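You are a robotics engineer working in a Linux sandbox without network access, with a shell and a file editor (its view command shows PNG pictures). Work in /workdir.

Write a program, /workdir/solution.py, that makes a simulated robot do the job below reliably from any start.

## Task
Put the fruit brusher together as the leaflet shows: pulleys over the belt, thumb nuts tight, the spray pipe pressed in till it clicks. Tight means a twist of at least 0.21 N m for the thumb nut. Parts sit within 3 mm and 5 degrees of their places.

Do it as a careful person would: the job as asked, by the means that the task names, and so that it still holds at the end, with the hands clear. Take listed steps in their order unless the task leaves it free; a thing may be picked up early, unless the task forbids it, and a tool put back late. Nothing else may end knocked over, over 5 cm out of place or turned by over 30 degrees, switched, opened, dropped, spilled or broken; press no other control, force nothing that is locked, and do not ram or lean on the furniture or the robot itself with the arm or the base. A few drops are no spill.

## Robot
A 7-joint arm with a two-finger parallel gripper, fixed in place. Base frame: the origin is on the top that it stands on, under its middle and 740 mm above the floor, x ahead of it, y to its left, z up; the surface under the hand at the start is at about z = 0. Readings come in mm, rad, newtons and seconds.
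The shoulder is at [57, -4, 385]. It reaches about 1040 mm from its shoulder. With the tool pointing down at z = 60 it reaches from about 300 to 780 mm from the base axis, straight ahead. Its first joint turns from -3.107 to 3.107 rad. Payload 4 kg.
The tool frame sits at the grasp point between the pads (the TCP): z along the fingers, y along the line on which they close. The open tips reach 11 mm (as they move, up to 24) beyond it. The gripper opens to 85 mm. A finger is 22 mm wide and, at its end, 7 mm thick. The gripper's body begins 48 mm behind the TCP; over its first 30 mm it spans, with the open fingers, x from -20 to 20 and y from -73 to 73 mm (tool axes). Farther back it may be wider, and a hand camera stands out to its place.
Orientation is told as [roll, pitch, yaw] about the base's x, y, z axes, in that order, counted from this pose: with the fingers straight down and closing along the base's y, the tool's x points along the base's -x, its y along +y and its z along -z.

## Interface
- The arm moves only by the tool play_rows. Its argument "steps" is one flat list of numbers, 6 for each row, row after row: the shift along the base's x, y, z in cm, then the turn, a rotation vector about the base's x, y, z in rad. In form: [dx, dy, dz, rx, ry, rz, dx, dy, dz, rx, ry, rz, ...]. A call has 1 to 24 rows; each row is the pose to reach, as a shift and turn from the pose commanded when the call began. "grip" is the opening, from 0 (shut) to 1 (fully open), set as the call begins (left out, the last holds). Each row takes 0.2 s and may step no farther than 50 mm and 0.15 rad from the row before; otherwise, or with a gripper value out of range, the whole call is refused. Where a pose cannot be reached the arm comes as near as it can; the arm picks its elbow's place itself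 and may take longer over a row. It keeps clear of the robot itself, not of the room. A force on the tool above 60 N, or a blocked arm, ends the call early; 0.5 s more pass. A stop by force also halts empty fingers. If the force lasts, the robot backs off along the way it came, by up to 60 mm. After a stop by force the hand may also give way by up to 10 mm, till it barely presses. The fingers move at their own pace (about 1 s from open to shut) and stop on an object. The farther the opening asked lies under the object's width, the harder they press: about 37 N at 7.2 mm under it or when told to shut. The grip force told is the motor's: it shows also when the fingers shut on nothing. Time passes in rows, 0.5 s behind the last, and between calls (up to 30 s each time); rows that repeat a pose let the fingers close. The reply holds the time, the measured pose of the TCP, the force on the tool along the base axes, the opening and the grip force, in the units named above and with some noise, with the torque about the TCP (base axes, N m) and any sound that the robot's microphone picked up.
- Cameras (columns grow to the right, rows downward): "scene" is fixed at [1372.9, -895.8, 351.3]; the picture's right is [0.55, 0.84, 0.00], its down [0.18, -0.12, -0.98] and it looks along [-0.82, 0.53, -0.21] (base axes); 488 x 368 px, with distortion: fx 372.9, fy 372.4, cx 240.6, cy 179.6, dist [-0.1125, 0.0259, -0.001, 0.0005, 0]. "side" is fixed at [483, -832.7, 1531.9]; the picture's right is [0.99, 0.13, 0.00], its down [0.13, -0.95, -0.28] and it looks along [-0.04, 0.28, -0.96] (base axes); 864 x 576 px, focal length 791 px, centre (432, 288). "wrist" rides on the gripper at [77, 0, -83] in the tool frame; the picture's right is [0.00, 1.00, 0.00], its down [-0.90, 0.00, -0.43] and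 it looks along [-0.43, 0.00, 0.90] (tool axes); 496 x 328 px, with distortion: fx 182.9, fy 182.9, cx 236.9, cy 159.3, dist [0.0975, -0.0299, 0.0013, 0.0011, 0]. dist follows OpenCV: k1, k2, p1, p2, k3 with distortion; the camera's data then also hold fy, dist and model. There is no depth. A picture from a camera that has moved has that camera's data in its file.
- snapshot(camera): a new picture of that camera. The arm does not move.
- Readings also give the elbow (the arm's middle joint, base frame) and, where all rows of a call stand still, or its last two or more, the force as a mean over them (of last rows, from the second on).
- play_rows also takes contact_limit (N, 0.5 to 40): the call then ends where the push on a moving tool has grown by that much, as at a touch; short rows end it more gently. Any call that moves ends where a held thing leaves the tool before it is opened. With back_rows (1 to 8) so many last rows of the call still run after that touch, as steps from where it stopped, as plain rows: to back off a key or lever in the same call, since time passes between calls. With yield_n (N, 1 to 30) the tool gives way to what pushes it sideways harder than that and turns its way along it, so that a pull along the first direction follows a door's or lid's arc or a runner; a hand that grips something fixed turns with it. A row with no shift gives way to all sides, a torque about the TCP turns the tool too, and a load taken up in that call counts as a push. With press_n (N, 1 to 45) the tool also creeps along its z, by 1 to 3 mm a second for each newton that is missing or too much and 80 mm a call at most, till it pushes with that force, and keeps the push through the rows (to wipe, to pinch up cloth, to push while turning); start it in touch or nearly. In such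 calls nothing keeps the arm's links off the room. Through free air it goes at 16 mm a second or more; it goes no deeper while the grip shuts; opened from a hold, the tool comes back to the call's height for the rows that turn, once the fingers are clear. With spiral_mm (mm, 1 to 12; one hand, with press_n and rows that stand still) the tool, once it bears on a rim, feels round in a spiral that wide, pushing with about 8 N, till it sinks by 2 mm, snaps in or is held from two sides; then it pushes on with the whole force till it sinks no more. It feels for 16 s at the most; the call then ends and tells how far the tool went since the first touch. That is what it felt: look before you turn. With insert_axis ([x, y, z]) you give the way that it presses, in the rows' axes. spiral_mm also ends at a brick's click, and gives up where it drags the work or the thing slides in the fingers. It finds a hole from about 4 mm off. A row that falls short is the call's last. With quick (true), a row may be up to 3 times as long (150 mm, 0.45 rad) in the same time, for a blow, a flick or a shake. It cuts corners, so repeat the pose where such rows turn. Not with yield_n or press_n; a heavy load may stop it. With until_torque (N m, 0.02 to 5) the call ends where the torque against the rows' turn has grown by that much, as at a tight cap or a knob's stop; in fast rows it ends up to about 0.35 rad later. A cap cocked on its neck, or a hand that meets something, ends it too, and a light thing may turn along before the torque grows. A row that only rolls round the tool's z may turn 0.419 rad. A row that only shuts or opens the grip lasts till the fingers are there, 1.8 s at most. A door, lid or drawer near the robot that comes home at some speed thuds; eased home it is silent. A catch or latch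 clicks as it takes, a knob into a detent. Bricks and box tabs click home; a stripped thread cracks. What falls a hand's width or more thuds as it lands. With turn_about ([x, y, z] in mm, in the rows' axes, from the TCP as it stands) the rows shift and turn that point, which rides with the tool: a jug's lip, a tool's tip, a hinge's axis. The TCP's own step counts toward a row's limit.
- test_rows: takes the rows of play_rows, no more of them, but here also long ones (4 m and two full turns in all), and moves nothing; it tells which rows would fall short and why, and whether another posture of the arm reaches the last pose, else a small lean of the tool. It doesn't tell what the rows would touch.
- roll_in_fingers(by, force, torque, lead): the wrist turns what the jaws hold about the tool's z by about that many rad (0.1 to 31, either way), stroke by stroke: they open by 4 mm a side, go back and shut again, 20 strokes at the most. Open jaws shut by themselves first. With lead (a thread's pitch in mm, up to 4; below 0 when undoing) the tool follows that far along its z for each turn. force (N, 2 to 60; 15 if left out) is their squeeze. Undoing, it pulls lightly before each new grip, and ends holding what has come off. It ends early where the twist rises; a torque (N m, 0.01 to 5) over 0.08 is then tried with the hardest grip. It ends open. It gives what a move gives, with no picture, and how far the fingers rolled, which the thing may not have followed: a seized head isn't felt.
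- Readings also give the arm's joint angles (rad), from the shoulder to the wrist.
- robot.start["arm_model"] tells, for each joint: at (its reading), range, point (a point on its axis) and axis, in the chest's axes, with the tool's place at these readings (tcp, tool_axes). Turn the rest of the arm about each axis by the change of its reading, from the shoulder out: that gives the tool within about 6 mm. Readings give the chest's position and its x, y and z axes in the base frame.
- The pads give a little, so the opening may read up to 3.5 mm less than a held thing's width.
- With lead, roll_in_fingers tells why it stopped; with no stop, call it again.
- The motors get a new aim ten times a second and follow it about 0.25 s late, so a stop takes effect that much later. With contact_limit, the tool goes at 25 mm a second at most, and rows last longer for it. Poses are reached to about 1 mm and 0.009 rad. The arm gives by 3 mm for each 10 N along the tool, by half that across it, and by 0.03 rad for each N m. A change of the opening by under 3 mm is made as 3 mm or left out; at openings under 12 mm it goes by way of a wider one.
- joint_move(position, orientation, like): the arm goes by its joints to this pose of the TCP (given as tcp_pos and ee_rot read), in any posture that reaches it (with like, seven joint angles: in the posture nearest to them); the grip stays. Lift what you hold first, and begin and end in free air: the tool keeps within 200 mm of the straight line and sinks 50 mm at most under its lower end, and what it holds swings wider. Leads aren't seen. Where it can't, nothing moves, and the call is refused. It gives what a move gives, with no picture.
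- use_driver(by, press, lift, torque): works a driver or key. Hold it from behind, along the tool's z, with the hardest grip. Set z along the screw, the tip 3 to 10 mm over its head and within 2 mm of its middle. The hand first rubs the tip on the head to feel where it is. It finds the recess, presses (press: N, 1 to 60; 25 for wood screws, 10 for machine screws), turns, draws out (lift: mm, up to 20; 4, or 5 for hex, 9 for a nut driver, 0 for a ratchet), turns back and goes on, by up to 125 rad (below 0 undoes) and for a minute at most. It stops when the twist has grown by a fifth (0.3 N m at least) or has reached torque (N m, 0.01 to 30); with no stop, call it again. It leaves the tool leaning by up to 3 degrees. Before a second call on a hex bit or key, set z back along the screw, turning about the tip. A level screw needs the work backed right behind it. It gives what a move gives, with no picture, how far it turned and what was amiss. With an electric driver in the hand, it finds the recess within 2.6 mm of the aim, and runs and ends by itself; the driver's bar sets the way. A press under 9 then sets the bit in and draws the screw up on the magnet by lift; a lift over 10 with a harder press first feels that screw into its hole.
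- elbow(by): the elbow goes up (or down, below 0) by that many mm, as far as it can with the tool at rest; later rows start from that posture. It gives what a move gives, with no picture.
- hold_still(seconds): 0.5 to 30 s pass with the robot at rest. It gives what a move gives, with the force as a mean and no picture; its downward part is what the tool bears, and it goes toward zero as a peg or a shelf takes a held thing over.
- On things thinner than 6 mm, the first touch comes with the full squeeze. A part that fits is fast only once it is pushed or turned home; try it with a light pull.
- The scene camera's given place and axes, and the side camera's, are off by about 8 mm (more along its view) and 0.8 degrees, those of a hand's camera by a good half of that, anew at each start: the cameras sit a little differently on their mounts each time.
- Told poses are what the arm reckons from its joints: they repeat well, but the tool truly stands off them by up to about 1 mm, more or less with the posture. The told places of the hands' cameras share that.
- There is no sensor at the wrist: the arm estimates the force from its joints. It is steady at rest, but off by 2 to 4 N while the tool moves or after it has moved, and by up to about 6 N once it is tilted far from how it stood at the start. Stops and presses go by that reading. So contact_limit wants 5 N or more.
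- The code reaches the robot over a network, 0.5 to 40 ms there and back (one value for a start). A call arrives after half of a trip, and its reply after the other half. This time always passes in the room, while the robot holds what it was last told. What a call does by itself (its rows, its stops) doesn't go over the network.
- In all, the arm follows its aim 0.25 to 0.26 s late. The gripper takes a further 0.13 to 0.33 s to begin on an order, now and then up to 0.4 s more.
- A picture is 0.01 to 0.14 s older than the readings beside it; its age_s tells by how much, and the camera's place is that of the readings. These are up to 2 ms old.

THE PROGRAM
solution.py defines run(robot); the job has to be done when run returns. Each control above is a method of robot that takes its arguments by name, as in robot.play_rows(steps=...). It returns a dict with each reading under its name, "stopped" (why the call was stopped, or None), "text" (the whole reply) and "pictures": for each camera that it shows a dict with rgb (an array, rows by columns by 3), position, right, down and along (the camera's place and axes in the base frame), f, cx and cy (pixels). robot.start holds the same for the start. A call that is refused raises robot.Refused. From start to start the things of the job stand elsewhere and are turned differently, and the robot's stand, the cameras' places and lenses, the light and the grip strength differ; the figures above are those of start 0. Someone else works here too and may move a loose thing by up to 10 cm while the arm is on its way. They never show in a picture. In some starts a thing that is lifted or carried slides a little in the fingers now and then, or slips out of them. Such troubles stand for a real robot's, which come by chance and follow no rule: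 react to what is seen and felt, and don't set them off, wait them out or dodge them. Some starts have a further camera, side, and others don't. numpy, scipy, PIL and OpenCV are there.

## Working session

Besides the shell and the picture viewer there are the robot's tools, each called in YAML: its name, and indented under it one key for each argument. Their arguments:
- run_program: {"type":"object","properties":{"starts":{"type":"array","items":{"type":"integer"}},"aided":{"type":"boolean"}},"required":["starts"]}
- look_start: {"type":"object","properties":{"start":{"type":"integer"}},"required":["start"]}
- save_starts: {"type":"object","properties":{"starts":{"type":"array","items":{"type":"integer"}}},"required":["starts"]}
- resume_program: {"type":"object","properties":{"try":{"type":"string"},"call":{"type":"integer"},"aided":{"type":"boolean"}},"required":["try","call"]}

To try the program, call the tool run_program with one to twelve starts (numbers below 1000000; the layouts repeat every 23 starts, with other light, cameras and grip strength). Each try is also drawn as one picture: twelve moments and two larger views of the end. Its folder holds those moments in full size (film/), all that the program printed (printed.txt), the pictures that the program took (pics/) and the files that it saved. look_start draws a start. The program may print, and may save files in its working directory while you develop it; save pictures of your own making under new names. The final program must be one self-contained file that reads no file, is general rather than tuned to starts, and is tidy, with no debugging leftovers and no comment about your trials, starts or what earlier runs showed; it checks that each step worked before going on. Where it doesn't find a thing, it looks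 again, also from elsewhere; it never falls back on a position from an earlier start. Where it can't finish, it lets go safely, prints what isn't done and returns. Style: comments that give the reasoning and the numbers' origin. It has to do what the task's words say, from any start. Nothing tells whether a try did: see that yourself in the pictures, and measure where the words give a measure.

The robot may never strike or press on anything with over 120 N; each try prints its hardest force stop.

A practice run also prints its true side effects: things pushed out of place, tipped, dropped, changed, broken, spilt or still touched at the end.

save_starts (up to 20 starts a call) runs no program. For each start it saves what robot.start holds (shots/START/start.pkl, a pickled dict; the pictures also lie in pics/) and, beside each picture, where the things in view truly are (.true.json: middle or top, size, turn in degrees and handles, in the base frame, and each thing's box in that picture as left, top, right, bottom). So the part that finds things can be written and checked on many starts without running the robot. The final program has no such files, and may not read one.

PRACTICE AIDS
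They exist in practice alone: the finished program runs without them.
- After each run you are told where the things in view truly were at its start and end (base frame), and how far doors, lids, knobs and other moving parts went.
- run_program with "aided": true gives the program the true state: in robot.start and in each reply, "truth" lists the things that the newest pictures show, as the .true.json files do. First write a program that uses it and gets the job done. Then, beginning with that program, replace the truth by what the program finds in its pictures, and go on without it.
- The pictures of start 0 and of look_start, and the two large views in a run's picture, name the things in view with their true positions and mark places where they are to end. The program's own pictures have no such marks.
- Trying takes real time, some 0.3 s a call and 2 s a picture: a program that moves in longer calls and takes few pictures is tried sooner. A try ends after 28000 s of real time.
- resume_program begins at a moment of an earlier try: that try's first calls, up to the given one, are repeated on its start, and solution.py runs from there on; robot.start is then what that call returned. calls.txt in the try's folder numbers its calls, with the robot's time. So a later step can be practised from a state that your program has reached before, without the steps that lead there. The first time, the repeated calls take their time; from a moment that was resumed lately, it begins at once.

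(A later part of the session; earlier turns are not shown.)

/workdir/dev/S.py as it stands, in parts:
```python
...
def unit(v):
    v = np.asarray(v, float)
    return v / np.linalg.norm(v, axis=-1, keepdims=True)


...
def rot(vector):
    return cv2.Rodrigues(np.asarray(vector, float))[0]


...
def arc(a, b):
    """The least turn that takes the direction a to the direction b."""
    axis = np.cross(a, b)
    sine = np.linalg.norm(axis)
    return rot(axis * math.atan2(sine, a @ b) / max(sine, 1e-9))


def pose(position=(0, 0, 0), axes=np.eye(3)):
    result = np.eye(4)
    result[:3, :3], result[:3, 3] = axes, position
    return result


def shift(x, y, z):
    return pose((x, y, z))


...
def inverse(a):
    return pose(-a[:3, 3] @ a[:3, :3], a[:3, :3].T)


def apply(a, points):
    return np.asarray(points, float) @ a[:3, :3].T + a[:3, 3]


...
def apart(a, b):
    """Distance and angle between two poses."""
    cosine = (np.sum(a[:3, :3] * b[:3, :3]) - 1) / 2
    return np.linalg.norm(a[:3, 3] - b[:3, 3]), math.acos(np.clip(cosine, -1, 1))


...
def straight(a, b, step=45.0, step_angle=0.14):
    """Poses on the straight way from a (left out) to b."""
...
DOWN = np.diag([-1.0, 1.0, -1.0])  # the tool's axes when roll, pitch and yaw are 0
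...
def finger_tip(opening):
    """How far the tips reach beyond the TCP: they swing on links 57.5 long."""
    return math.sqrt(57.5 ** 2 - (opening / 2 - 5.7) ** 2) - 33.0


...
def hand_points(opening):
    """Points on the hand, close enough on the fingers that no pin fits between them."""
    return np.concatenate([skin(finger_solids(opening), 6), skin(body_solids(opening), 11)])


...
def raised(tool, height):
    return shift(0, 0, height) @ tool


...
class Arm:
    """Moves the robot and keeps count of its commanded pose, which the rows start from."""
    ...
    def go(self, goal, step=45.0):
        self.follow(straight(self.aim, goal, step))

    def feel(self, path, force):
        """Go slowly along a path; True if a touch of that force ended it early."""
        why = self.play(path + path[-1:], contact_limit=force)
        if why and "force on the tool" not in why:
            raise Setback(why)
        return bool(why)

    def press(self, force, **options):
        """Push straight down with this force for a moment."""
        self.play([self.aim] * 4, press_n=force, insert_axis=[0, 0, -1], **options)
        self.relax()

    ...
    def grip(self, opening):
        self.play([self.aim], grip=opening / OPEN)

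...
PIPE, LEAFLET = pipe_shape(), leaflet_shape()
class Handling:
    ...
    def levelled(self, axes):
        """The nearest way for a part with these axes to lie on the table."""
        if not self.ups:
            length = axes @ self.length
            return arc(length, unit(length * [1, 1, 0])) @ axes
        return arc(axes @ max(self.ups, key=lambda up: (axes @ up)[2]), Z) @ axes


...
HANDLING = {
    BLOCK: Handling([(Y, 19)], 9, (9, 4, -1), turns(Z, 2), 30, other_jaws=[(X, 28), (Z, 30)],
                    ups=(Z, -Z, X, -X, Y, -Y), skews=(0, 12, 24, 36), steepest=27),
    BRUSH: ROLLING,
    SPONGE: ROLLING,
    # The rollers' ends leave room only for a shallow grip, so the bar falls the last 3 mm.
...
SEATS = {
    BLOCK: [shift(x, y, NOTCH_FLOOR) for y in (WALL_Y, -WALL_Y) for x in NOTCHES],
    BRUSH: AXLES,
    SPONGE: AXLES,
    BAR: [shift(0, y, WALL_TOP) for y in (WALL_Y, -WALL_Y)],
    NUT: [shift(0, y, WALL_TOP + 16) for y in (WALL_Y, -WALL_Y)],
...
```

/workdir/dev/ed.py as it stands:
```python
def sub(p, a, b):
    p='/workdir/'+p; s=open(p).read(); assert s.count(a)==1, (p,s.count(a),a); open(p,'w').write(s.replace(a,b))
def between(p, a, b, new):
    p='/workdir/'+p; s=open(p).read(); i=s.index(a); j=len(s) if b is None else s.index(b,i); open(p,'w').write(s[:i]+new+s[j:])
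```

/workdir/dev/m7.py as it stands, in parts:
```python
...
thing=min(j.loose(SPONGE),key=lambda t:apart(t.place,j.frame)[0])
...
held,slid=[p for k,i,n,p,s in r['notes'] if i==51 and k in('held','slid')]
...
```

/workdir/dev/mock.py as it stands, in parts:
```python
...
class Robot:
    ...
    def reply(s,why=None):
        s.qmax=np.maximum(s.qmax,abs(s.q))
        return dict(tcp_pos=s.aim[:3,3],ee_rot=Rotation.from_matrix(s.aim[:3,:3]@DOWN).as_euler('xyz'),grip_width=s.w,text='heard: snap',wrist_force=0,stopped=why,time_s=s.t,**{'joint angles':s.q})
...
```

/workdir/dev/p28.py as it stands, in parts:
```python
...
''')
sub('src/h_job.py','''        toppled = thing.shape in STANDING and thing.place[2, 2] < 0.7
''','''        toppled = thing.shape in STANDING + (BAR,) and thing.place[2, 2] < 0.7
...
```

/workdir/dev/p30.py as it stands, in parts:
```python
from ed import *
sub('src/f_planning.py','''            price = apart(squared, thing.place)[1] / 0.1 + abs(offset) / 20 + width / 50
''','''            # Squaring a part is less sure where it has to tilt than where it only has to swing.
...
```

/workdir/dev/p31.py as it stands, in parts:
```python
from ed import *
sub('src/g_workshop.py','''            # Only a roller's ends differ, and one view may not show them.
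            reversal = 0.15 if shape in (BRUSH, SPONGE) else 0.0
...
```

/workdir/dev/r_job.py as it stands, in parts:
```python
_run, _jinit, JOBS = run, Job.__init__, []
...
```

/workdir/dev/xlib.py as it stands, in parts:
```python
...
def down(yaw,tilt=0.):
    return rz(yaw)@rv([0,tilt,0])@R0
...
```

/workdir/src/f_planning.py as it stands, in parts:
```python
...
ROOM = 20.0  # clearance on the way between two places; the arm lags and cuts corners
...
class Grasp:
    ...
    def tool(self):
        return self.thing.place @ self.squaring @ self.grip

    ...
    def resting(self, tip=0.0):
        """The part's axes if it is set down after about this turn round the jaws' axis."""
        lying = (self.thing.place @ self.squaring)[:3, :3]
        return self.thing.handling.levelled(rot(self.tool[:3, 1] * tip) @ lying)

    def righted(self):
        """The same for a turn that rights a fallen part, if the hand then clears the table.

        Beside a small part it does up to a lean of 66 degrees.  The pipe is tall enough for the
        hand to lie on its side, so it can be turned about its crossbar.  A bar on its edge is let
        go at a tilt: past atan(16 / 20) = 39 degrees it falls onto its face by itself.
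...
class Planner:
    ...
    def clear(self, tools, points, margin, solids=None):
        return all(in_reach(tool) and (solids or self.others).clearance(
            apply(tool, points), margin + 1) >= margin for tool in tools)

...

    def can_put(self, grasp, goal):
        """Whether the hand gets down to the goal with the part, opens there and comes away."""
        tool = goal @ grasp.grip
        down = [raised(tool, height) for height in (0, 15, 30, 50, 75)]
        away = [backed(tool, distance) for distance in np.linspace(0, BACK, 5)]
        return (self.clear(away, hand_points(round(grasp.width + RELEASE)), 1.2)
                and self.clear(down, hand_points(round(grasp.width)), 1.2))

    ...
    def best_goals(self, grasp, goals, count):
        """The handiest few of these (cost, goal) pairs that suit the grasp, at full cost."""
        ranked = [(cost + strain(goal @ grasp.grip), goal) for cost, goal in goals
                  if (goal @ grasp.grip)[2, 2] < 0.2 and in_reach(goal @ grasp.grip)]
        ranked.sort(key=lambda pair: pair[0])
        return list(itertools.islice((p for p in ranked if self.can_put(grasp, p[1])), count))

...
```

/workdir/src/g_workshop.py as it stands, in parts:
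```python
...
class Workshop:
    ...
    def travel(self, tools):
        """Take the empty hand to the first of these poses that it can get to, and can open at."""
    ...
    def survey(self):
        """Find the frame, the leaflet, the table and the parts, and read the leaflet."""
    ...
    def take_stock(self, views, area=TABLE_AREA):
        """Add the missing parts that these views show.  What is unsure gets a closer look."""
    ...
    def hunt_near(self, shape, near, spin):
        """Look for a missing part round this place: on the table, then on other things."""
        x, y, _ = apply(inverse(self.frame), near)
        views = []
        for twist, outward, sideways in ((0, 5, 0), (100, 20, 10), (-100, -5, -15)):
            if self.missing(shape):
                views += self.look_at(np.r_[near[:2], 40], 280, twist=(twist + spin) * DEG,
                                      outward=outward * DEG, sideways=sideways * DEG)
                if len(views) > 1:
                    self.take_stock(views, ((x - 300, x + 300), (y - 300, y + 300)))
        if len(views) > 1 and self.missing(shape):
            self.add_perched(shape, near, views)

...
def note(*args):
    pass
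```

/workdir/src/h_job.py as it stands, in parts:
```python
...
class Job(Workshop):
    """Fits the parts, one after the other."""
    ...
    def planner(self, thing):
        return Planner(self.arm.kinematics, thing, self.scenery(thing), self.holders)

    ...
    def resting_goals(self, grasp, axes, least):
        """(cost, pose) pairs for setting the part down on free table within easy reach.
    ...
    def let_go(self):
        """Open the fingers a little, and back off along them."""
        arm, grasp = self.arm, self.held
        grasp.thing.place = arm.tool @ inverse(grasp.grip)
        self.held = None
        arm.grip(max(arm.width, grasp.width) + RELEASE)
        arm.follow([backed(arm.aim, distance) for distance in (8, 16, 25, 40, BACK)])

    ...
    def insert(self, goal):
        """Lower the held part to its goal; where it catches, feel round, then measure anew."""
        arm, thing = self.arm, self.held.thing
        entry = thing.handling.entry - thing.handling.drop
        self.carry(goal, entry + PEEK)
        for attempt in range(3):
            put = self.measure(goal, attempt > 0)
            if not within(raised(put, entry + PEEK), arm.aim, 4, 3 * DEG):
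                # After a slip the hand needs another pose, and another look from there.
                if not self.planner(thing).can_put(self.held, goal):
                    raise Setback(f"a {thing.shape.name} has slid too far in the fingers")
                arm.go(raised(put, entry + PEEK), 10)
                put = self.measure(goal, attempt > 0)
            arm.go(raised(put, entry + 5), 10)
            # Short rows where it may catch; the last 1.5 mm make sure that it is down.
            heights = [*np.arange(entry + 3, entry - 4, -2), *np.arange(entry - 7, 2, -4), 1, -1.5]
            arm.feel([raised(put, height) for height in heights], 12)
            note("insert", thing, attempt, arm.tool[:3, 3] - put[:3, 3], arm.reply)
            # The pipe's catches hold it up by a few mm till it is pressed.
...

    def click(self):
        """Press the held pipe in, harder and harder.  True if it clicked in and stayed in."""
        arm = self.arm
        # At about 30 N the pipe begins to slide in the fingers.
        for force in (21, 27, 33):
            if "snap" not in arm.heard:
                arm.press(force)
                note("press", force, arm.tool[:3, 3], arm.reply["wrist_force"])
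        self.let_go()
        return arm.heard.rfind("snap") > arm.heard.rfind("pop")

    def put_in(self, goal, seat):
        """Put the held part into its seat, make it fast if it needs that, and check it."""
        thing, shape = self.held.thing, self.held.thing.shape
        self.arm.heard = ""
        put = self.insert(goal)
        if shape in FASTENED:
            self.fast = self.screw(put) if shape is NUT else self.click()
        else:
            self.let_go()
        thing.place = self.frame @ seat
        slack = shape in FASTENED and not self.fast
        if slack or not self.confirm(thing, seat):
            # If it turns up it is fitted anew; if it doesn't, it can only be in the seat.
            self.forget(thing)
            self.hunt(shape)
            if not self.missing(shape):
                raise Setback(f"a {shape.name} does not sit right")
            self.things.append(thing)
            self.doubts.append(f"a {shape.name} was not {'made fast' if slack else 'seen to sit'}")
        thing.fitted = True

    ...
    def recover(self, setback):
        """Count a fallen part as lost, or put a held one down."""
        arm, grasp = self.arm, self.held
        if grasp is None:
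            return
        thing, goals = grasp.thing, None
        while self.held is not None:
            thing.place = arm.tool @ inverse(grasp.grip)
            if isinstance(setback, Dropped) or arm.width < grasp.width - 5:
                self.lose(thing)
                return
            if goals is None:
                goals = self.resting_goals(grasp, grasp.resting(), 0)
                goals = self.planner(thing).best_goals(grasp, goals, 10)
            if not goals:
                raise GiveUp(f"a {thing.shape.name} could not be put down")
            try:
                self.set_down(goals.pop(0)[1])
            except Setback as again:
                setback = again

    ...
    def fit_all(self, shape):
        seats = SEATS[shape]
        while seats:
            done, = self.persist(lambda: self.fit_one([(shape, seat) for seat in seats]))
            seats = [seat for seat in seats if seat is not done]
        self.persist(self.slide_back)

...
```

```bash
cd /workdir; grep -n -i "pipe\|press\|setback" runs/047_start932/log.txt | tail -70 | cut -c1-220; cat dev/r_tip.py; cat dev/build.py; cat dev/r_job.py
```

```text
76:330s c197 v49 SETBACK stopped in row 8: the held thing left the tool; the commanded pose is now the measured one
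108:461s c268 v64 SETBACK stopped in row 4: the held thing left the tool; the commanded pose is now the measured one
136:929s c336 v78 PLAN spray pipe at [ 60.6 343.9 100.4] up 1 r371 lean 25>25 w12/29  to [-134.     0.   153.5] q3 0.7
137:937s c340 v79   reloc spray pipe 0.87 [ 0.1 -1.  -0.3 -0.  -0.  -0.2]
142:955s c350 v80 press 15 [0.9 0.1 1.4] [1.2, -0.6, 1.3]
143:958s c352 v80 press 21 [571.9 362.3 170.5] [-0.5, -1.3, 1.6]
144:960s c354 v80 press 27 [574.2 362.6 170.2] [-0.8, -1.0, 3.6]
145:962s c356 v80 press 33 [574.3 362.6 169.7] [-3.3, -1.2, 1.7]
146:976s c365 v83   reloc spray pipe 0.41 [-20.8 -12.5  -0.3   0.    0.   -3.4]
147:978s c367 v84   reloc spray pipe 0.65 [ 14.5 -23.1   0.1  -0.   -0.    0.2]
148:978s c367 v84 SETBACK a spray pipe does not sit right
149:978s c367 v84 PLAN spray pipe at [576.8 347.  106.3] up 1 r634 lean 25>25 w12/29  to [-134.     0.   153.5] q3 -0.1
150:983s c370 v84 SETBACK something holds the hand back
151:983s c370 v84 PLAN spray pipe at [576.8 347.  106.3] up 1 r634 lean 25>25 w12/29  to [-134.     0.   153.5] q3 -0.0
152:986s c373 v84 SETBACK something holds the hand back
153:986s c373 v84 PLAN spray pipe at [576.8 347.  106.3] up 1 r634 lean 25>25 w12/29  to [-134.     0.   153.5] q3 -0.0
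154:989s c376 v84 SETBACK something holds the hand back
155:1000s c383 v87   reloc spray pipe 0.28 [ 6.7  4.2  6.5  0.  -0.  -5.2]
156:1003s c385 v88   reloc spray pipe 0.39 [  -0.2  -14.4   -0.1 -179.8   -0.    -0. ]
157:1004s c387 v89   reloc spray pipe 0.40 [ -0.1  12.3 -14.1  -0.4   0.   -0. ]
158:1012s c391 v91   reloc spray pipe 0.30 [ 8.6  6.7  6.5  0.  -0.  -5. ]
159:1012s c391 v91   perched spray pipe 0.76 [-133.4    0.8  156.8    0.2    0.2   -0. ]
160:1012s c391 v91 PLAN spray pipe at [573.8 334.5 156.5] up 1 r624 lean 25>25 w12/29  to [-134.     0.   153.5] q3 -0.1
161:1016s c394 v92   reloc spray pipe 0.90 [-0.1 -0.4 -0.   1.3  0.9 -0.5]
166:1032s c404 v93 press 15 [2.1 1.  2.1] [-0.3, -2.2, 1.9]
167:1034s c406 v93 press 21 [572.8 364.1 171.4] [1.5, -2.7, 2.8]
168:1036s c408 v93 press 27 [572.1 364.  171.2] [-1.8, -1.0, 3.9]
169:1039s c410 v93 press 33 [573.4 363.7 170.8] [-1.6, -0.4, 3.4]
170:1054s c419 v96   reloc spray pipe 0.43 [ -0.2  17.  -17.3  -1.4   0.    0. ]
171:1055s c421 v97   reloc spray pipe 0.43 [-0.1 15.6 -0.  -0.1  0.   0. ]
172:1058s c423 v98   perched spray pipe 0.87 [-133.5   -0.1  156.2    0.1    0.4    0.1]
173:1058s c423 v98 SETBACK a spray pipe does not sit right
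174:1058s c423 v98 PLAN spray pipe at [573.9 335.3 155.9] up 1 r624 lean 25>24 w12/29  to [-134.     0.   153.5] q3 0.3
175:1064s c426 v99   reloc spray pipe 0.92 [-0.6  0.3  0.2  1.3  0.1 -0.5]
180:1079s c436 v100 press 15 [1.4 0.3 0.9] [1.2, -3.5, -0.4]
181:1082s c438 v100 press 21 [571.8 363.8 170. ] [0.7, -1.7, 4.2]
182:1084s c440 v100 press 27 [574.1 363.5 169.6] [0.3, -3.4, 1.6]
183:1086s c442 v100 press 33 [574.2 363.6 169.2] [-2.2, -1.0, 6.1]
184:1101s c451 v103   reloc spray pipe 0.60 [ 14.4 -18.9   0.2  -0.   -0.    0.3]
185:1101s c451 v103 SETBACK a spray pipe does not sit right
186:1101s c451 v103 PLAN spray pipe at [576.7 349.8 106.3] up 1 r635 lean 25>25 w12/29  to [-134.     0.   153.5] q3 -0.1
187:1106s c454 v103 SETBACK something holds the hand back
188:1106s c454 v103 PLAN spray pipe at [576.7 349.8 106.3] up 1 r635 lean 25>25 w12/29  to [-134.     0.   153.5] q3 -0.0
189:1108s c457 v104   reloc spray pipe 0.62 [ -9.1  -1.  -93.9  -0.1  90.    0.1]
190:1108s c457 v104 SETBACK a spray pipe lies otherwise than planned
191:1120s c464 v107   reloc spray pipe 0.39 [ 0.  -4.7 -0.   0.1  0.  -0. ]
192:1121s c466 v108   reloc spray pipe 0.38 [ -0.2  20.2 -14.5 179.8  -0.    0. ]
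193:1129s c470 v110   reloc spray pipe 0.34 [ 0.  20.7 -0.1 -0.   0.   6.6]
194:1129s c470 v110   perched spray pipe 0.79 [-133.7    0.9  157.2    0.2    0.1   -0. ]
195:1129s c470 v110 PLAN spray pipe at [574.1 334.4 156.9] up 1 r624 lean 25>25 w12/29  to [-134.     0.   153.5] q3 -0.1
196:1134s c473 v111   reloc spray pipe 0.92 [-0.4 -0.8 -0.4  0.9  0.7 -0.4]
201:1149s c483 v112 press 15 [1.3 0.5 2.5] [0.4, -1.4, 2.9]
203:1151s c485 v112 press 21 [568.7 362.3 170.4] [-2.7, -3.4, 2.5]
# development: lay a bar on its edge, to practise righting it
def _assemble(self):
    self.survey()
    for angle, up in ((62, 6), (66, 10), (58, 4), (70, 12), (62, 14), (64, 8)):
        if any(abs(t.place[2, 2]) < .5 for t in self.loose(BAR)): break
        for thing in self.loose(BAR):
            def goals(g):
                lying = g.resting(); outward = np.cross(thing.middle, Z) @ lying[:, 0]
                axes = rot(lying[:, 0] * math.copysign(angle * DEG, outward)) @ lying
                return [(c, raised(p, up + 12)) for c, p in self.resting_goals(g, axes, 0)]
            plan = self.planner(thing).plan(self.arm.aim, self.arm.joints, [g for g in self.untried(thing) if g.fitting], goals, 0)
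            if plan:
                grasp, path, goal = plan
                self.take(grasp, path); self.lift(); self.carry(goal, 0)
                self.arm.feel(straight(self.arm.aim, raised(self.arm.aim, -30), 2), 6); self.arm.go(raised(self.arm.aim, 4))
                self.let_go(); self.lose(thing); self.hunt(self.lost.pop())
                log('LAID', angle, [t.place[2, 2].round(1) for t in self.loose(BAR)])
                break
    self.fit_all(BAR)
Job.assemble = _assemble
import sys,glob
src=''.join(open(f).read() for f in sorted(glob.glob('/workdir/src/*.py')))
open('/workdir/dev/S.py','w').write(src)
for extra in sys.argv[1:]: src+='\n\n'+open(f'/workdir/dev/{extra}.py').read()
open('/workdir/solution.py','w').write(src)
_run, _jinit, JOBS = run, Job.__init__, []
def _j(self, robot): JOBS.append(self); _jinit(self, robot)
Job.__init__ = _j
def run(robot):
    try: _run(robot); log('END', JOBS[0].report())
    finally: dump(JOBS[0])
```

```bash
cd /workdir; grep -h "^ *[0-9.]* *press\|press " runs/04[0-7]*/log.txt | cut -c1-140 | tail -80; sed -n 1,325p src/e_finding.py | grep -n "def " 
```

```text
1070s c68 v17 press 15 [  9.   26.7 -45.9] [1.7, -1.8, 0.4]
942s c37 v6 press 15 [ -0.6   0.1 -24.1] [2.6, 2.2, 0.5]
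955s c45 v8 press 15 [  0.1  -0.1 -20.5] [1.6, 0.7, 0.8]
968s c53 v10 press 15 [ -0.3  -0.1 -22. ] [2.8, -0.1, -0.5]
927s c332 v80 press 15 [0.  0.  1.4] [-2.3, 0.4, 0.3]
930s c334 v80 press 21 [493.3 -20.7 168.5] [-3.3, 0.4, 1.3]
932s c336 v80 press 27 [492.3 -20.8 167.5] [-3.6, 0.1, 3.1]
984s c363 v83 press 15 [-0.5  0.2  0.1] [-3.0, 0.1, -2.0]
911s c313 v72 press 15 [-0.7  0.  -0.2] [-3.1, 1.6, -2.9]
919s c333 v84 press 15 [0.1 1.2 0.8] [-1.4, 3.3, -0.6]
943s c341 v78 press 15 [0.7 0.6 3.1] [-0.5, 0.4, 1.0]
946s c343 v78 press 21 [491.8  48.8 164.8] [-0.2, 0.1, 1.8]
948s c345 v78 press 27 [491.4  49.  163.8] [-2.8, -1.1, 3.2]
868s c301 v72 press 15 [ 0.5 -0.1  2.2] [-0.4, 0.3, 4.3]
870s c303 v72 press 21 [ 409.8 -101.8  168.4] [-0.7, -0.1, 3.2]
881s c295 v68 press 15 [ 0.6 -0.3  2. ] [-2.5, 1.4, 2.7]
883s c297 v68 press 21 [493.8 -19.3 169.6] [-1.0, 1.4, 1.7]
885s c299 v68 press 27 [492.5 -19.4 168.6] [-4.2, 2.5, 3.7]
926s c325 v75 press 15 [ 0.2 -0.1  2.5] [-2.8, 0.1, 5.4]
928s c327 v75 press 21 [ 318.1 -263.4  169.3] [-0.7, 0.7, 5.6]
930s c329 v75 press 27 [ 318.  -262.4  168.1] [-2.0, 2.3, 4.5]
995s c374 v100 press 15 [0.3 0.2 1.5] [-0.6, 1.8, 3.3]
894s c313 v74 press 15 [-0.2 -0.2  0.7] [-2.7, 0.5, 0.9]
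1042s c364 v83 press 15 [ 1.2 -0.5  2.2] [1.3, -1.8, 2.7]
1044s c366 v83 press 21 [482.1 -31.9 169.2] [0.1, 0.9, 2.3]
1046s c368 v83 press 27 [481.  -31.4 168.2] [-1.7, -1.3, 0.3]
960s c357 v81 press 15 [-0.4 -0.2  0.9] [-1.9, 3.8, 0.0]
891s c280 v65 press 15 [-0.8 -0.1  0.8] [-1.2, 1.4, 0.9]
914s c311 v71 press 15 [0.5 0.2 1.3] [-2.9, -0.4, 2.1]
916s c313 v71 press 21 [419.4 -93.4 168.9] [-2.9, -0.6, 2.1]
920s c331 v79 press 15 [0.1 0.4 2.4] [0.5, 1.5, 3.4]
923s c333 v79 press 21 [530.7 313.3 170.9] [0.8, 1.4, 2.7]
925s c335 v79 press 27 [530.  312.3 169.7] [-1.3, 0.9, 0.0]
955s c350 v80 press 15 [0.9 0.1 1.4] [1.2, -0.6, 1.3]
958s c352 v80 press 21 [571.9 362.3 170.5] [-0.5, -1.3, 1.6]
960s c354 v80 press 27 [574.2 362.6 170.2] [-0.8, -1.0, 3.6]
962s c356 v80 press 33 [574.3 362.6 169.7] [-3.3, -1.2, 1.7]
1032s c404 v93 press 15 [2.1 1.  2.1] [-0.3, -2.2, 1.9]
1034s c406 v93 press 21 [572.8 364.1 171.4] [1.5, -2.7, 2.8]
1036s c408 v93 press 27 [572.1 364.  171.2] [-1.8, -1.0, 3.9]
1039s c410 v93 press 33 [573.4 363.7 170.8] [-1.6, -0.4, 3.4]
1079s c436 v100 press 15 [1.4 0.3 0.9] [1.2, -3.5, -0.4]
1082s c438 v100 press 21 [571.8 363.8 170. ] [0.7, -1.7, 4.2]
1084s c440 v100 press 27 [574.1 363.5 169.6] [0.3, -3.4, 1.6]
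1086s c442 v100 press 33 [574.2 363.6 169.2] [-2.2, -1.0, 6.1]
1149s c483 v112 press 15 [1.3 0.5 2.5] [0.4, -1.4, 2.9]
1151s c485 v112 press 21 [568.7 362.3 170.4] [-2.7, -3.4, 2.5]
877s c307 v72 press 15 [ 0.8 -0.7  1.7] [-0.3, 0.5, 3.9]
879s c309 v72 press 21 [ 320.  -363.3  169.2] [0.8, 0.9, 1.0]
881s c311 v72 press 27 [ 319.5 -362.1  167.9] [-1.0, 3.3, 0.6]
1004s c369 v82 press 15 [ 0.4 -0.1  1.9] [2.0, 1.8, 0.3]
1006s c371 v82 press 21 [492.4  51.  168.2] [-0.7, 0.0, -0.2]
906s c300 v68 press 15 [-0.7  0.8  0.5] [-2.4, 0.4, 0.9]
855s c292 v68 press 15 [0.4 1.2 0.8] [-2.6, 3.2, 1.9]
925s c327 v78 press 15 [ 0.  -0.3  1.6] [-1.3, -2.7, 0.7]
927s c329 v78 press 21 [412.3 -30.  169.9] [-1.8, -2.7, 2.3]
1012s c365 v82 press 15 [ 0.6 -0.   3.7] [-1.0, 2.9, 0.6]
1014s c367 v82 press 21 [482.  -31.2 168.2] [-2.2, 2.1, 0.4]
8:def ramp(value, low, high):
13:def colour_map(view, colour):
38:def top_view(views, colour, origin, xs, ys, height, known=None):
64:def patches(image, corner, size, rim, least):
94:def best_views(views, point, count, others=None):
98:    def plain(view):
108:def find_frame(views):
128:def find_leaflet(views, frame):
153:def find_table(views, frame, known):
163:def inset(table, points):
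168:def read_leaflet(views, leaflet, others):
189:def locate(views, shape, spot, span, others, rests, reversal=0.0):
214:def shows_slot(views, place):
221:def on_ground(frame, spot):
228:def find_parts(views, shape, frame, table, area, known, count):
254:def colour_poses(views, shape, near, alike, table):
270:    def cover(middles, axes, blur):
288:def settle(views, shape, places, known):
295:    def judge(place):
302:    def jolt(place):
315:def out_of_table(shape, place):
320:def find_seated(views, shape, seats, known):
```

```bash
cd /workdir; grep -n "SURE =\|LIKELY =\|POSSIBLE =\|POSSIBLE, " src/*.py | head; sed -n 186,325p src/e_finding.py; cat dev/ed.py; cat dev/rec.py
```

```text
src/e_finding.py:186:SURE, LIKELY, POSSIBLE = 0.72, 0.52, 0.4  # shares of a part's edge points that lie on edges
SURE, LIKELY, POSSIBLE = 0.72, 0.52, 0.4  # shares of a part's edge points that lie on edges


def locate(views, shape, spot, span, others, rests, reversal=0.0):
    """The pose of a loose part that lies near this spot in one of these rests, and its share.

    A long part lies about along the spot's x axis, a small one may be turned any way.
    To count as lying end for end it has to fit better by `reversal`.
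    """
    turns = np.arange(0, 180, 12) if shape.patch[0] == shape.patch[1] else np.arange(-6, 7, 3)
    fits = []
    for rest in rests:
        for half in (0, 180):
            places = [spot @ turn(Z, (half + angle) * DEG) @ rest for angle in turns]
            place = search(views, shape, places, span, others)
            place, share = fit(views, shape, place, LEVEL, others, (2.5, 2, 1.5),
                               about=place @ inverse(rest))
            # It takes a fall to lie otherwise than usual, so that has to fit clearly better.
            price = 0.08 * (rest is not shape.rests[0]) + reversal * bool(half)
            fits.append((share - price, place, share))
        merit, place, share = max(fits, key=lambda found: found[0])
        if merit > SURE:
            break
    if shape is BLOCK and place[2, 2] > 0.9 and not shows_slot(views, place):
        place = place @ shift(0, 0, 30) @ turn(X, math.pi)
    return place, share


def shows_slot(views, place):
    """A block's outline is the same upside down, but then its top has one even shade."""
    points = apply(place, [[(x, y, 30) for y in range(-4, 5, 2)] for x in range(-7, 8)])
    shades = [view.lookup(view.rgb, view.project(points)).mean((1, 2)) for view in views]
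    return any(np.ptp(shade) > 0.05 * shade.max() for shade in shades)


def on_ground(frame, spot):
    """The spot, set on the table or, if it is over that, on the frame's plate."""
    x, y, _ = apply(inverse(frame), spot[:3, 3])
    over_plate = -149 < x < 124 and -102 < y < 121
    return upright(spot[0, 3], spot[1, 3], PLATE_TOP * over_plate, yaw_of(spot))


def find_parts(views, shape, frame, table, area, known, count):
    """What may be `count` parts of this shape in an area round the frame, and some more.

    Gives pairs of a pose and the share of edges that bear it out, the best first.
    """
    found = []
    # One slice, just under the parts' tops, serves all the rests that are about as high.
    heights = [max(0.8 * apply(rest, shape.points)[:, 2].max(), rest[2, 3]) for rest in shape.rests]
    groups = [shape.rests] if np.ptp(heights) < 15 else [[rest] for rest in shape.rests]
    for rests, height in zip(groups, heights):
        image, corner = top_view(views, shape.colour, frame, *area, height, known)
        # Taking away what is much wider than the part rids the slice of the floor.
        width = round((shape.patch[1] + 30) / CELL)
        image = cv2.morphologyEx(image, cv2.MORPH_TOPHAT, np.ones((width, width)))
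        spots = (on_ground(frame, patch) for patch in patches(image, corner, shape.patch, 8, 0.15))
        spots = (spot for spot in spots if inset(table, [spot[:3, 3]]) > -10
                 and known.clearance(apply(spot, [(0, 0, 12)])) > 3)
        for spot in itertools.islice(spots, 2 * count + 6):
            near = best_views(views, spot[:3, 3] + height * Z, 3, known)
            if near and sum(share > SURE for _, share in found) < count + 2:
                place, share = locate(near, shape, spot, 10, known, rests)
                # One view alone cannot tell a part from a like patch at another depth.
                found.append((place, share if len(near) > 1 else min(share, LIKELY + 0.01)))
    return sorted((pair for pair in found if pair[1] > POSSIBLE), key=lambda pair: -pair[1])


def colour_poses(views, shape, near, alike, table):
    """Poses at any height and tilt that cover the part's colour in every view, the best first.

    Of many poses drawn at random round the place `near`, the best climb by ever smaller steps.
    Where the hand shows, the floor, or known solids that are `alike` in colour, a pixel says
    little.
    """
    random = np.random.default_rng(0)
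    points = random.choice(skin(shape.painted, 4), 80) - shape.middle
    (x, y), (length, width), angle = cv2.minAreaRect(table)
    top = [(upright(x, y, 0, angle * DEG), np.array([length / 2, width / 2, 0]), False)]
    maps = []
    for view in views:
        weight = np.where(view.covered(top) > view.covered(alike), 1, 0.3)
        maps.append(np.where(view.free, weight * colour_map(view, shape.colour), 0.3))

    def cover(middles, axes, blur):
        placed = middles[:, None] + points @ axes.transpose(0, 2, 1)
        return sum(view.lookup(cv2.GaussianBlur(image, (0, 0), blur), view.project(placed)).mean(1)
                   for view, image in zip(views, maps))

    middles = near * [1, 1, 0] + random.uniform((-160, -160, 5), (160, 160, 125), (30000, 3))
    axes = Rotation.from_quat(random.normal(size=(30000, 4))).as_matrix()
    best = np.argsort(-cover(middles, axes, 3))[:400]
    middles, axes = middles[best], axes[best]
    for step in np.geomspace(12, 0.6, 200):
        spin = Rotation.from_rotvec(random.normal(0, step / shape.size, middles.shape)).as_matrix()
        trial = middles + random.normal(0, step / 2, middles.shape), spin @ axes
        better = cover(*trial, 0.5 + step / 4) > cover(middles, axes, 0.5 + step / 4)
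        middles[better], axes[better] = trial[0][better], trial[1][better]
    return [pose(middles[i], axes[i]) @ pose(-shape.middle)
            for i in np.argsort(-cover(middles, axes, 0.5))[:80]]


def settle(views, shape, places, known):
    """The best pose near these for a part that lies on other things, and its share.

    The best fits are jolted and turned over a few times, to get them out of near misses.
    """
    random = np.random.default_rng(0)

    def judge(place):
        sigma = [6] * 3 + [6 / shape.size] * 3
        place, share = fit(views, shape, place, sigma, known, (4, 3, 2, 1.5))
        # It must lie on something, and not in it; the plain hulls may overlap by a few mm.
        room = known.clearance(apply(place, np.r_[shape.points, [shape.middle]]))
        return place, share - 0.03 * max(room - 3, -4 - room, 0)

    def jolt(place):
        over = turn(np.eye(3)[random.integers(3)], random.choice([0, 0, 90, -90, 180]) * DEG)
        change = nudge(random.normal(0, [3] * 3 + [3 / shape.size] * 3))
        return place @ pose(shape.middle) @ change @ over @ pose(-shape.middle)

    fits = list(map(judge, places))
    for _ in range(4):
        fits = sorted(fits, key=lambda pair: -pair[1])[:5]
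        fits += [judge(jolt(place)) for place, _ in fits for _ in range(8)]
    place, share = max(fits, key=lambda pair: pair[1])
    return out_of_table(shape, place), share


def out_of_table(shape, place):
    """Depth is what a picture tells least well, and no part reaches into the table."""
    return raised(place, max(0, -apply(place, shape.points)[:, 2].min()))


def find_seated(views, shape, seats, known):
    """The best pose for a part that has fallen into one of these seats, and its share."""
    places = [seat @ upright(0, 0, height, angle * DEG) for seat in seats for height in (0, 7)
              for angle in ((-15, 0, 15) if shape is NUT else (0,))]
    return max((fit(views, shape, place, (1, 1, 4, 0.05, 0.05, 0.1), known) for place in places),
               key=lambda pair: pair[1], default=(None, 0))
def sub(p, a, b):
    p='/workdir/'+p; s=open(p).read(); assert s.count(a)==1, (p,s.count(a),a); open(p,'w').write(s.replace(a,b))
def between(p, a, b, new):
    p='/workdir/'+p; s=open(p).read(); i=s.index(a); j=len(s) if b is None else s.index(b,i); open(p,'w').write(s[:i]+new+s[j:])
# development recorder
import pickle, time
SHOTS, CALLS, NOTES, PERCH = [], [], [], []
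LOG = open('log.txt', 'w')
np.set_printoptions(precision=1, suppress=True, linewidth=200)
def log(*a):
    print(f"{CALLS[-1]['t'] if CALLS else 0:.0f}s c{NCALL[0]} v{len(SHOTS)-1}", *a, file=LOG, flush=True)
NCALL = [0]
_init = View.__init__
def _view(self, picture, tool, opening, mount):
    _init(self, picture, tool, opening, mount); NCALL[0] += 1
    p = {k: v for k, v in picture.items() if k != 'rgb'}
    self.index = len(SHOTS); SHOTS.append((p, tool, opening, NCALL[0]))
View.__init__ = _view
_read = Arm.read
def _read2(self, reply):
    _read(self, reply)
    if hasattr(self, 'aim'): NCALL[0] += 1
    for l in reply['text'].splitlines():
        if 'heard' in l: log('   ', l)
Arm.read = _read2
_play = Arm.play
def _play2(self, path, **o):
    try: w = _play(self, path, **o)
    except Dropped as e: log('   DROP', self.tool[:3, 3], self.width, o, str(e)[:150]); raise
    CALLS.append(dict(t=self.reply['time_s'], n=len(path), o=o, why=w, goal=path[-1], tool=self.tool, q=self.joints, w=self.width, f=self.reply['wrist_force'], cpu=time.process_time(), c=NCALL[0]))
    if w and 'as much as was asked' not in w: log('   STOP', w[:110], self.tool[:3,3], self.reply['wrist_force'])
    return w
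Arm.play = _play2
def rel(a, b):
    d = inverse(a) @ b
    return np.r_[d[:3, 3], rotvec(d) / DEG]
def extra(reply):
    return [l[:160] for l in reply['text'].splitlines() if not l.startswith(('time_s','tcp_','ee_rot','ft_t','grasp_f','joint','elbow','chest'))]
def note(kind, *a):
    if kind == 'plan':
        g, goal, seat, arm = a
        log(f"PLAN {g.thing.shape.name} at {g.thing.middle} up {g.thing.place[2,2]:.0f} r{polar(g.tool)[1]:.0f} lean {lean_of(g.tool)/DEG:.0f}>{lean_of(goal@g.grip)/DEG:.0f} w{g.width}/{g.opening} {'skew' if g.askew else ''} to {seat[:3,3] if seat is not None else ('table', goal[:3,3])} q3 {arm.joints[2]:.1f}")
    elif kind == 'relocate':
        t, place, share, views = a
        p = min((place @ w for w in t.handling.twins), key=lambda w: apart(w, t.place)[1])
        log(f"  reloc {t.shape.name} {share:.2f}", rel(t.place, p)); NOTES.append((kind, views[0].index, t.shape.name, place, share))
    elif kind == 'frame':
        place, share, view, others, old = a
        log(f"  frame {share:.2f}", rel(old, place)); NOTES.append((kind, view.index, 'frame', place, share))
    elif kind == 'held':
        g, exp, seen, share, slid, better, view, slipped, last = a
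        if not last and g.thing.shape is not PIPE: return
        log(f"  held {share:.2f}", rel(exp, seen), f"slid {better:.2f}", rel(exp, slid), 'SLID' if slipped else ''); NOTES.append((kind, view.index, g.thing.shape.name, seen, share)); NOTES.append(('slid', view.index, g.thing.shape.name, slid, better))
    elif kind in ('insert', 'spiral'):
        log(' ', kind, a[1], a[2], a[3]['wrist_force'], [l for l in extra(a[3]) if 'went' in l] if kind == 'spiral' else '')
    elif kind == 'inspect':
        t, seat, place, share, view, others = a
        log(f"  inspect {share:.2f}", rel(seat, place)); NOTES.append((kind, view.index, t.shape.name, place, share))
    elif kind == 'screw':
        log('  screw', a[0][:3, 3], a[1]['stopped'], [l for l in extra(a[1]) if 'rolled' in l])
    elif kind == 'perched':
        sh, place, share, views, near, job = a
        log('  perched', sh.name, round(share, 2), None if place is None else rel(job.frame, place)); NOTES.extend((kind, v.index, sh.name, place, share) for v in views)
        PERCH.append(dict(name=sh.name, views=[v.index for v in views], near=near, things=[(t.shape.name, t.place, t.fitted) for t in job.things], racked=job.racked, stand=job.stand))
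    elif kind == 'slide':
        log('SLIDE', a[0][:3, 3], rel(a[0], a[1]))
    elif kind == 'twist':
        if 'TWIST' in globals():
            arm = a[0].arm; arm.grip(0); t0 = arm.tool; T = lambda: round(arm.reply['ft_torque'][2], 2); out = [T()]; base = arm.aim
            for k in range(1, 9):
                arm.play([base @ turn(Z, 0.015 * k)] * 3); out.append(T())
                if abs(out[-1] - out[0]) > 0.3: break
            log('  twist', out, rel(t0, arm.tool)); arm.play([base])
    elif kind == 'setback':
        log('SETBACK', a[0])
    else:
        log(kind, *a)
def dump(job, **more):
    pickle.dump(dict(perch=PERCH, shots=SHOTS, calls=CALLS, notes=NOTES, mount=job.mount, frame=job.frame, leaflet=job.leaflet, table=job.table, world=getattr(job, 'world', None), things=[(t.shape.name, t.place, t.fitted) for t in job.things], start={k: v for k, v in job.robot.start.items() if k != 'pictures'}, **more), open('rec.pkl', 'wb'))
_survey = Workshop.survey
def _survey2(self):
    _survey(self); self.world = [(t.shape.name, t.place) for t in self.things]
    log('survey', self.frame[:3, 3], self.mount[:3, 3], cv2.minAreaRect(self.table)[1], [s.name[0] for s in self.order], len(self.things))
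Workshop.survey = _survey2
```

```bash
cd /workdir/dev; cat > p32.py <<'EOF'
from ed import *
sub('src/g_workshop.py', '''        x, y, _ = apply(inverse(self.frame), near)
        views = []
''', '''        x, y, z = apply(inverse(self.frame), near)
        # From above, the pipe in its sockets could pass for one that stands lower down.
        seated = shape is PIPE and apart(shift(x, y, z), SEATS[PIPE][0])[0] < 15
        views = []
''')
sub('src/g_workshop.py', '''                if len(views) > 1:
                    self.take_stock(views, (''', '''                if len(views) > 1 and not seated:
                    self.take_stock(views, (''')
sub('src/f_planning.py', '''        lying = (self.thing.place @ self.squaring)[:3, :3]
        return self.thing.handling.levelled(rot(self.tool[:3, 1] * tip) @ lying)
''', '''        lying = (self.thing.place @ self.squaring)[:3, :3]
        lying = self.thing.handling.levelled(rot(self.tool[:3, 1] * tip) @ lying)
        if self.thing.handling.ups:
            return lying
        # A roller may lie at any spin; with the jaws level both fingers clear the table.
        jaws = lying @ self.grip[:3, 1]
        return arc(jaws, unit(jaws * [1, 1, 0])) @ lying
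''')
sub('src/f_planning.py', '''    def can_put(self, grasp, goal):''', '''    def can_put(self, grasp, goal, margin=1.2):''')
sub('src/f_planning.py', '''RELEASE)), 1.2)
                and self.clear(down, hand_points(round(grasp.width)), 1.2))''', '''RELEASE)), margin)
                and self.clear(down, hand_points(round(grasp.width)), margin))''')
sub('src/h_job.py', '''                if not self.planner(thing).can_put(self.held, goal):
                    raise''', '''                if not self.planner(thing).can_put(self.held, goal, 0.1):
                    raise''')
sub('src/h_job.py', '''            if goals is None:
                goals = self.resting_goals(grasp, grasp.resting(), 0)
                goals = self.planner(thing).best_goals(grasp, goals, 10)
''', '''            if goals is None:
                # If the hand has no room to lay it down flat, it is put down as it is held.
                goals = [goal for axes in (grasp.resting(), thing.place[:3, :3])
                         for goal in self.planner(thing).best_goals(
                             grasp, self.resting_goals(grasp, axes, 0), 6)]
''')
between('src/h_job.py', '    def click(self):', '    def put_in(', '''    def click(self, goal):
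        """Press the held pipe in, harder and harder.  True if it clicked in and stayed in."""
        arm = self.arm
        self.press_till_snap(21, 27)
        self.let_go()
        # At about 30 N the pipe would slide in the fingers, so from there on their tips push it.
        if "snap" not in arm.heard:
            arm.grip(0)
            over = (goal @ twin @ pose(Z * (2 * ROOM + finger_tip(0)), DOWN)
                    for twin in HANDLING[PIPE].twins)
            if self.travel(sorted(over, key=strain)):
                start = arm.aim
                if arm.feel(straight(start, raised(start, -2 * ROOM), 3), 8):
                    self.press_till_snap(25, 35, 45)
                arm.go(start, 10)
        return arm.heard.rfind("snap") > arm.heard.rfind("pop")

    def press_till_snap(self, *forces):
        for force in forces:
            if "snap" not in self.arm.heard:
                self.arm.press(force)
                note("press", force, self.arm.tool[:3, 3], self.arm.reply["wrist_force"])

''')
sub('src/h_job.py', 'else self.click()', 'else self.click(goal)')
EOF
python p32.py; cat > r_pipe.py <<'EOF'
# development: the pipe alone, never pressed hard in the hand, to practise the push from above
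def _assemble(self):
    self.survey()
    self.fit_all(PIPE)
Job.assemble = _assemble
_press = Arm.press
def _press2(self, force, **o):
    if JOBS[0].held is not None and not o: force = 5 if force == 15 else 0
    if force: _press(self, force, **o)
Arm.press = _press2
EOF
python build.py rec r_job r_pipe; python m7.py 2>&1 | tail -14
```

```text
[np.float64(1.3), np.float64(10.0), np.float64(21.9), 25.0, 25.0] [np.float64(1.0), np.float64(14.1), 25.0, 25.0, 25.0] [534, 533, 532, 531, 531] [534, 540, 546, 553, 559]
221
10
0.5 [210.  -0.  29.] True
0.5 [210. -30.  29.] True
0.5 [210.  30.  29.] True
0.5 [210. -60.  29.] True
0.5 [210.  60.  29.] True
0.5 [210. -90.  29.] True
0.5 [240.  -0.  29.] True
0.5 [210.  -0.  29.] True
0.5 [240. -30.  29.] True
0.5 [240. -60.  29.] True
4.794396974770201 538.6935891371832 [ 0.7   1.11  0.69  1.53 -0.29  1.19 -0.78]
```

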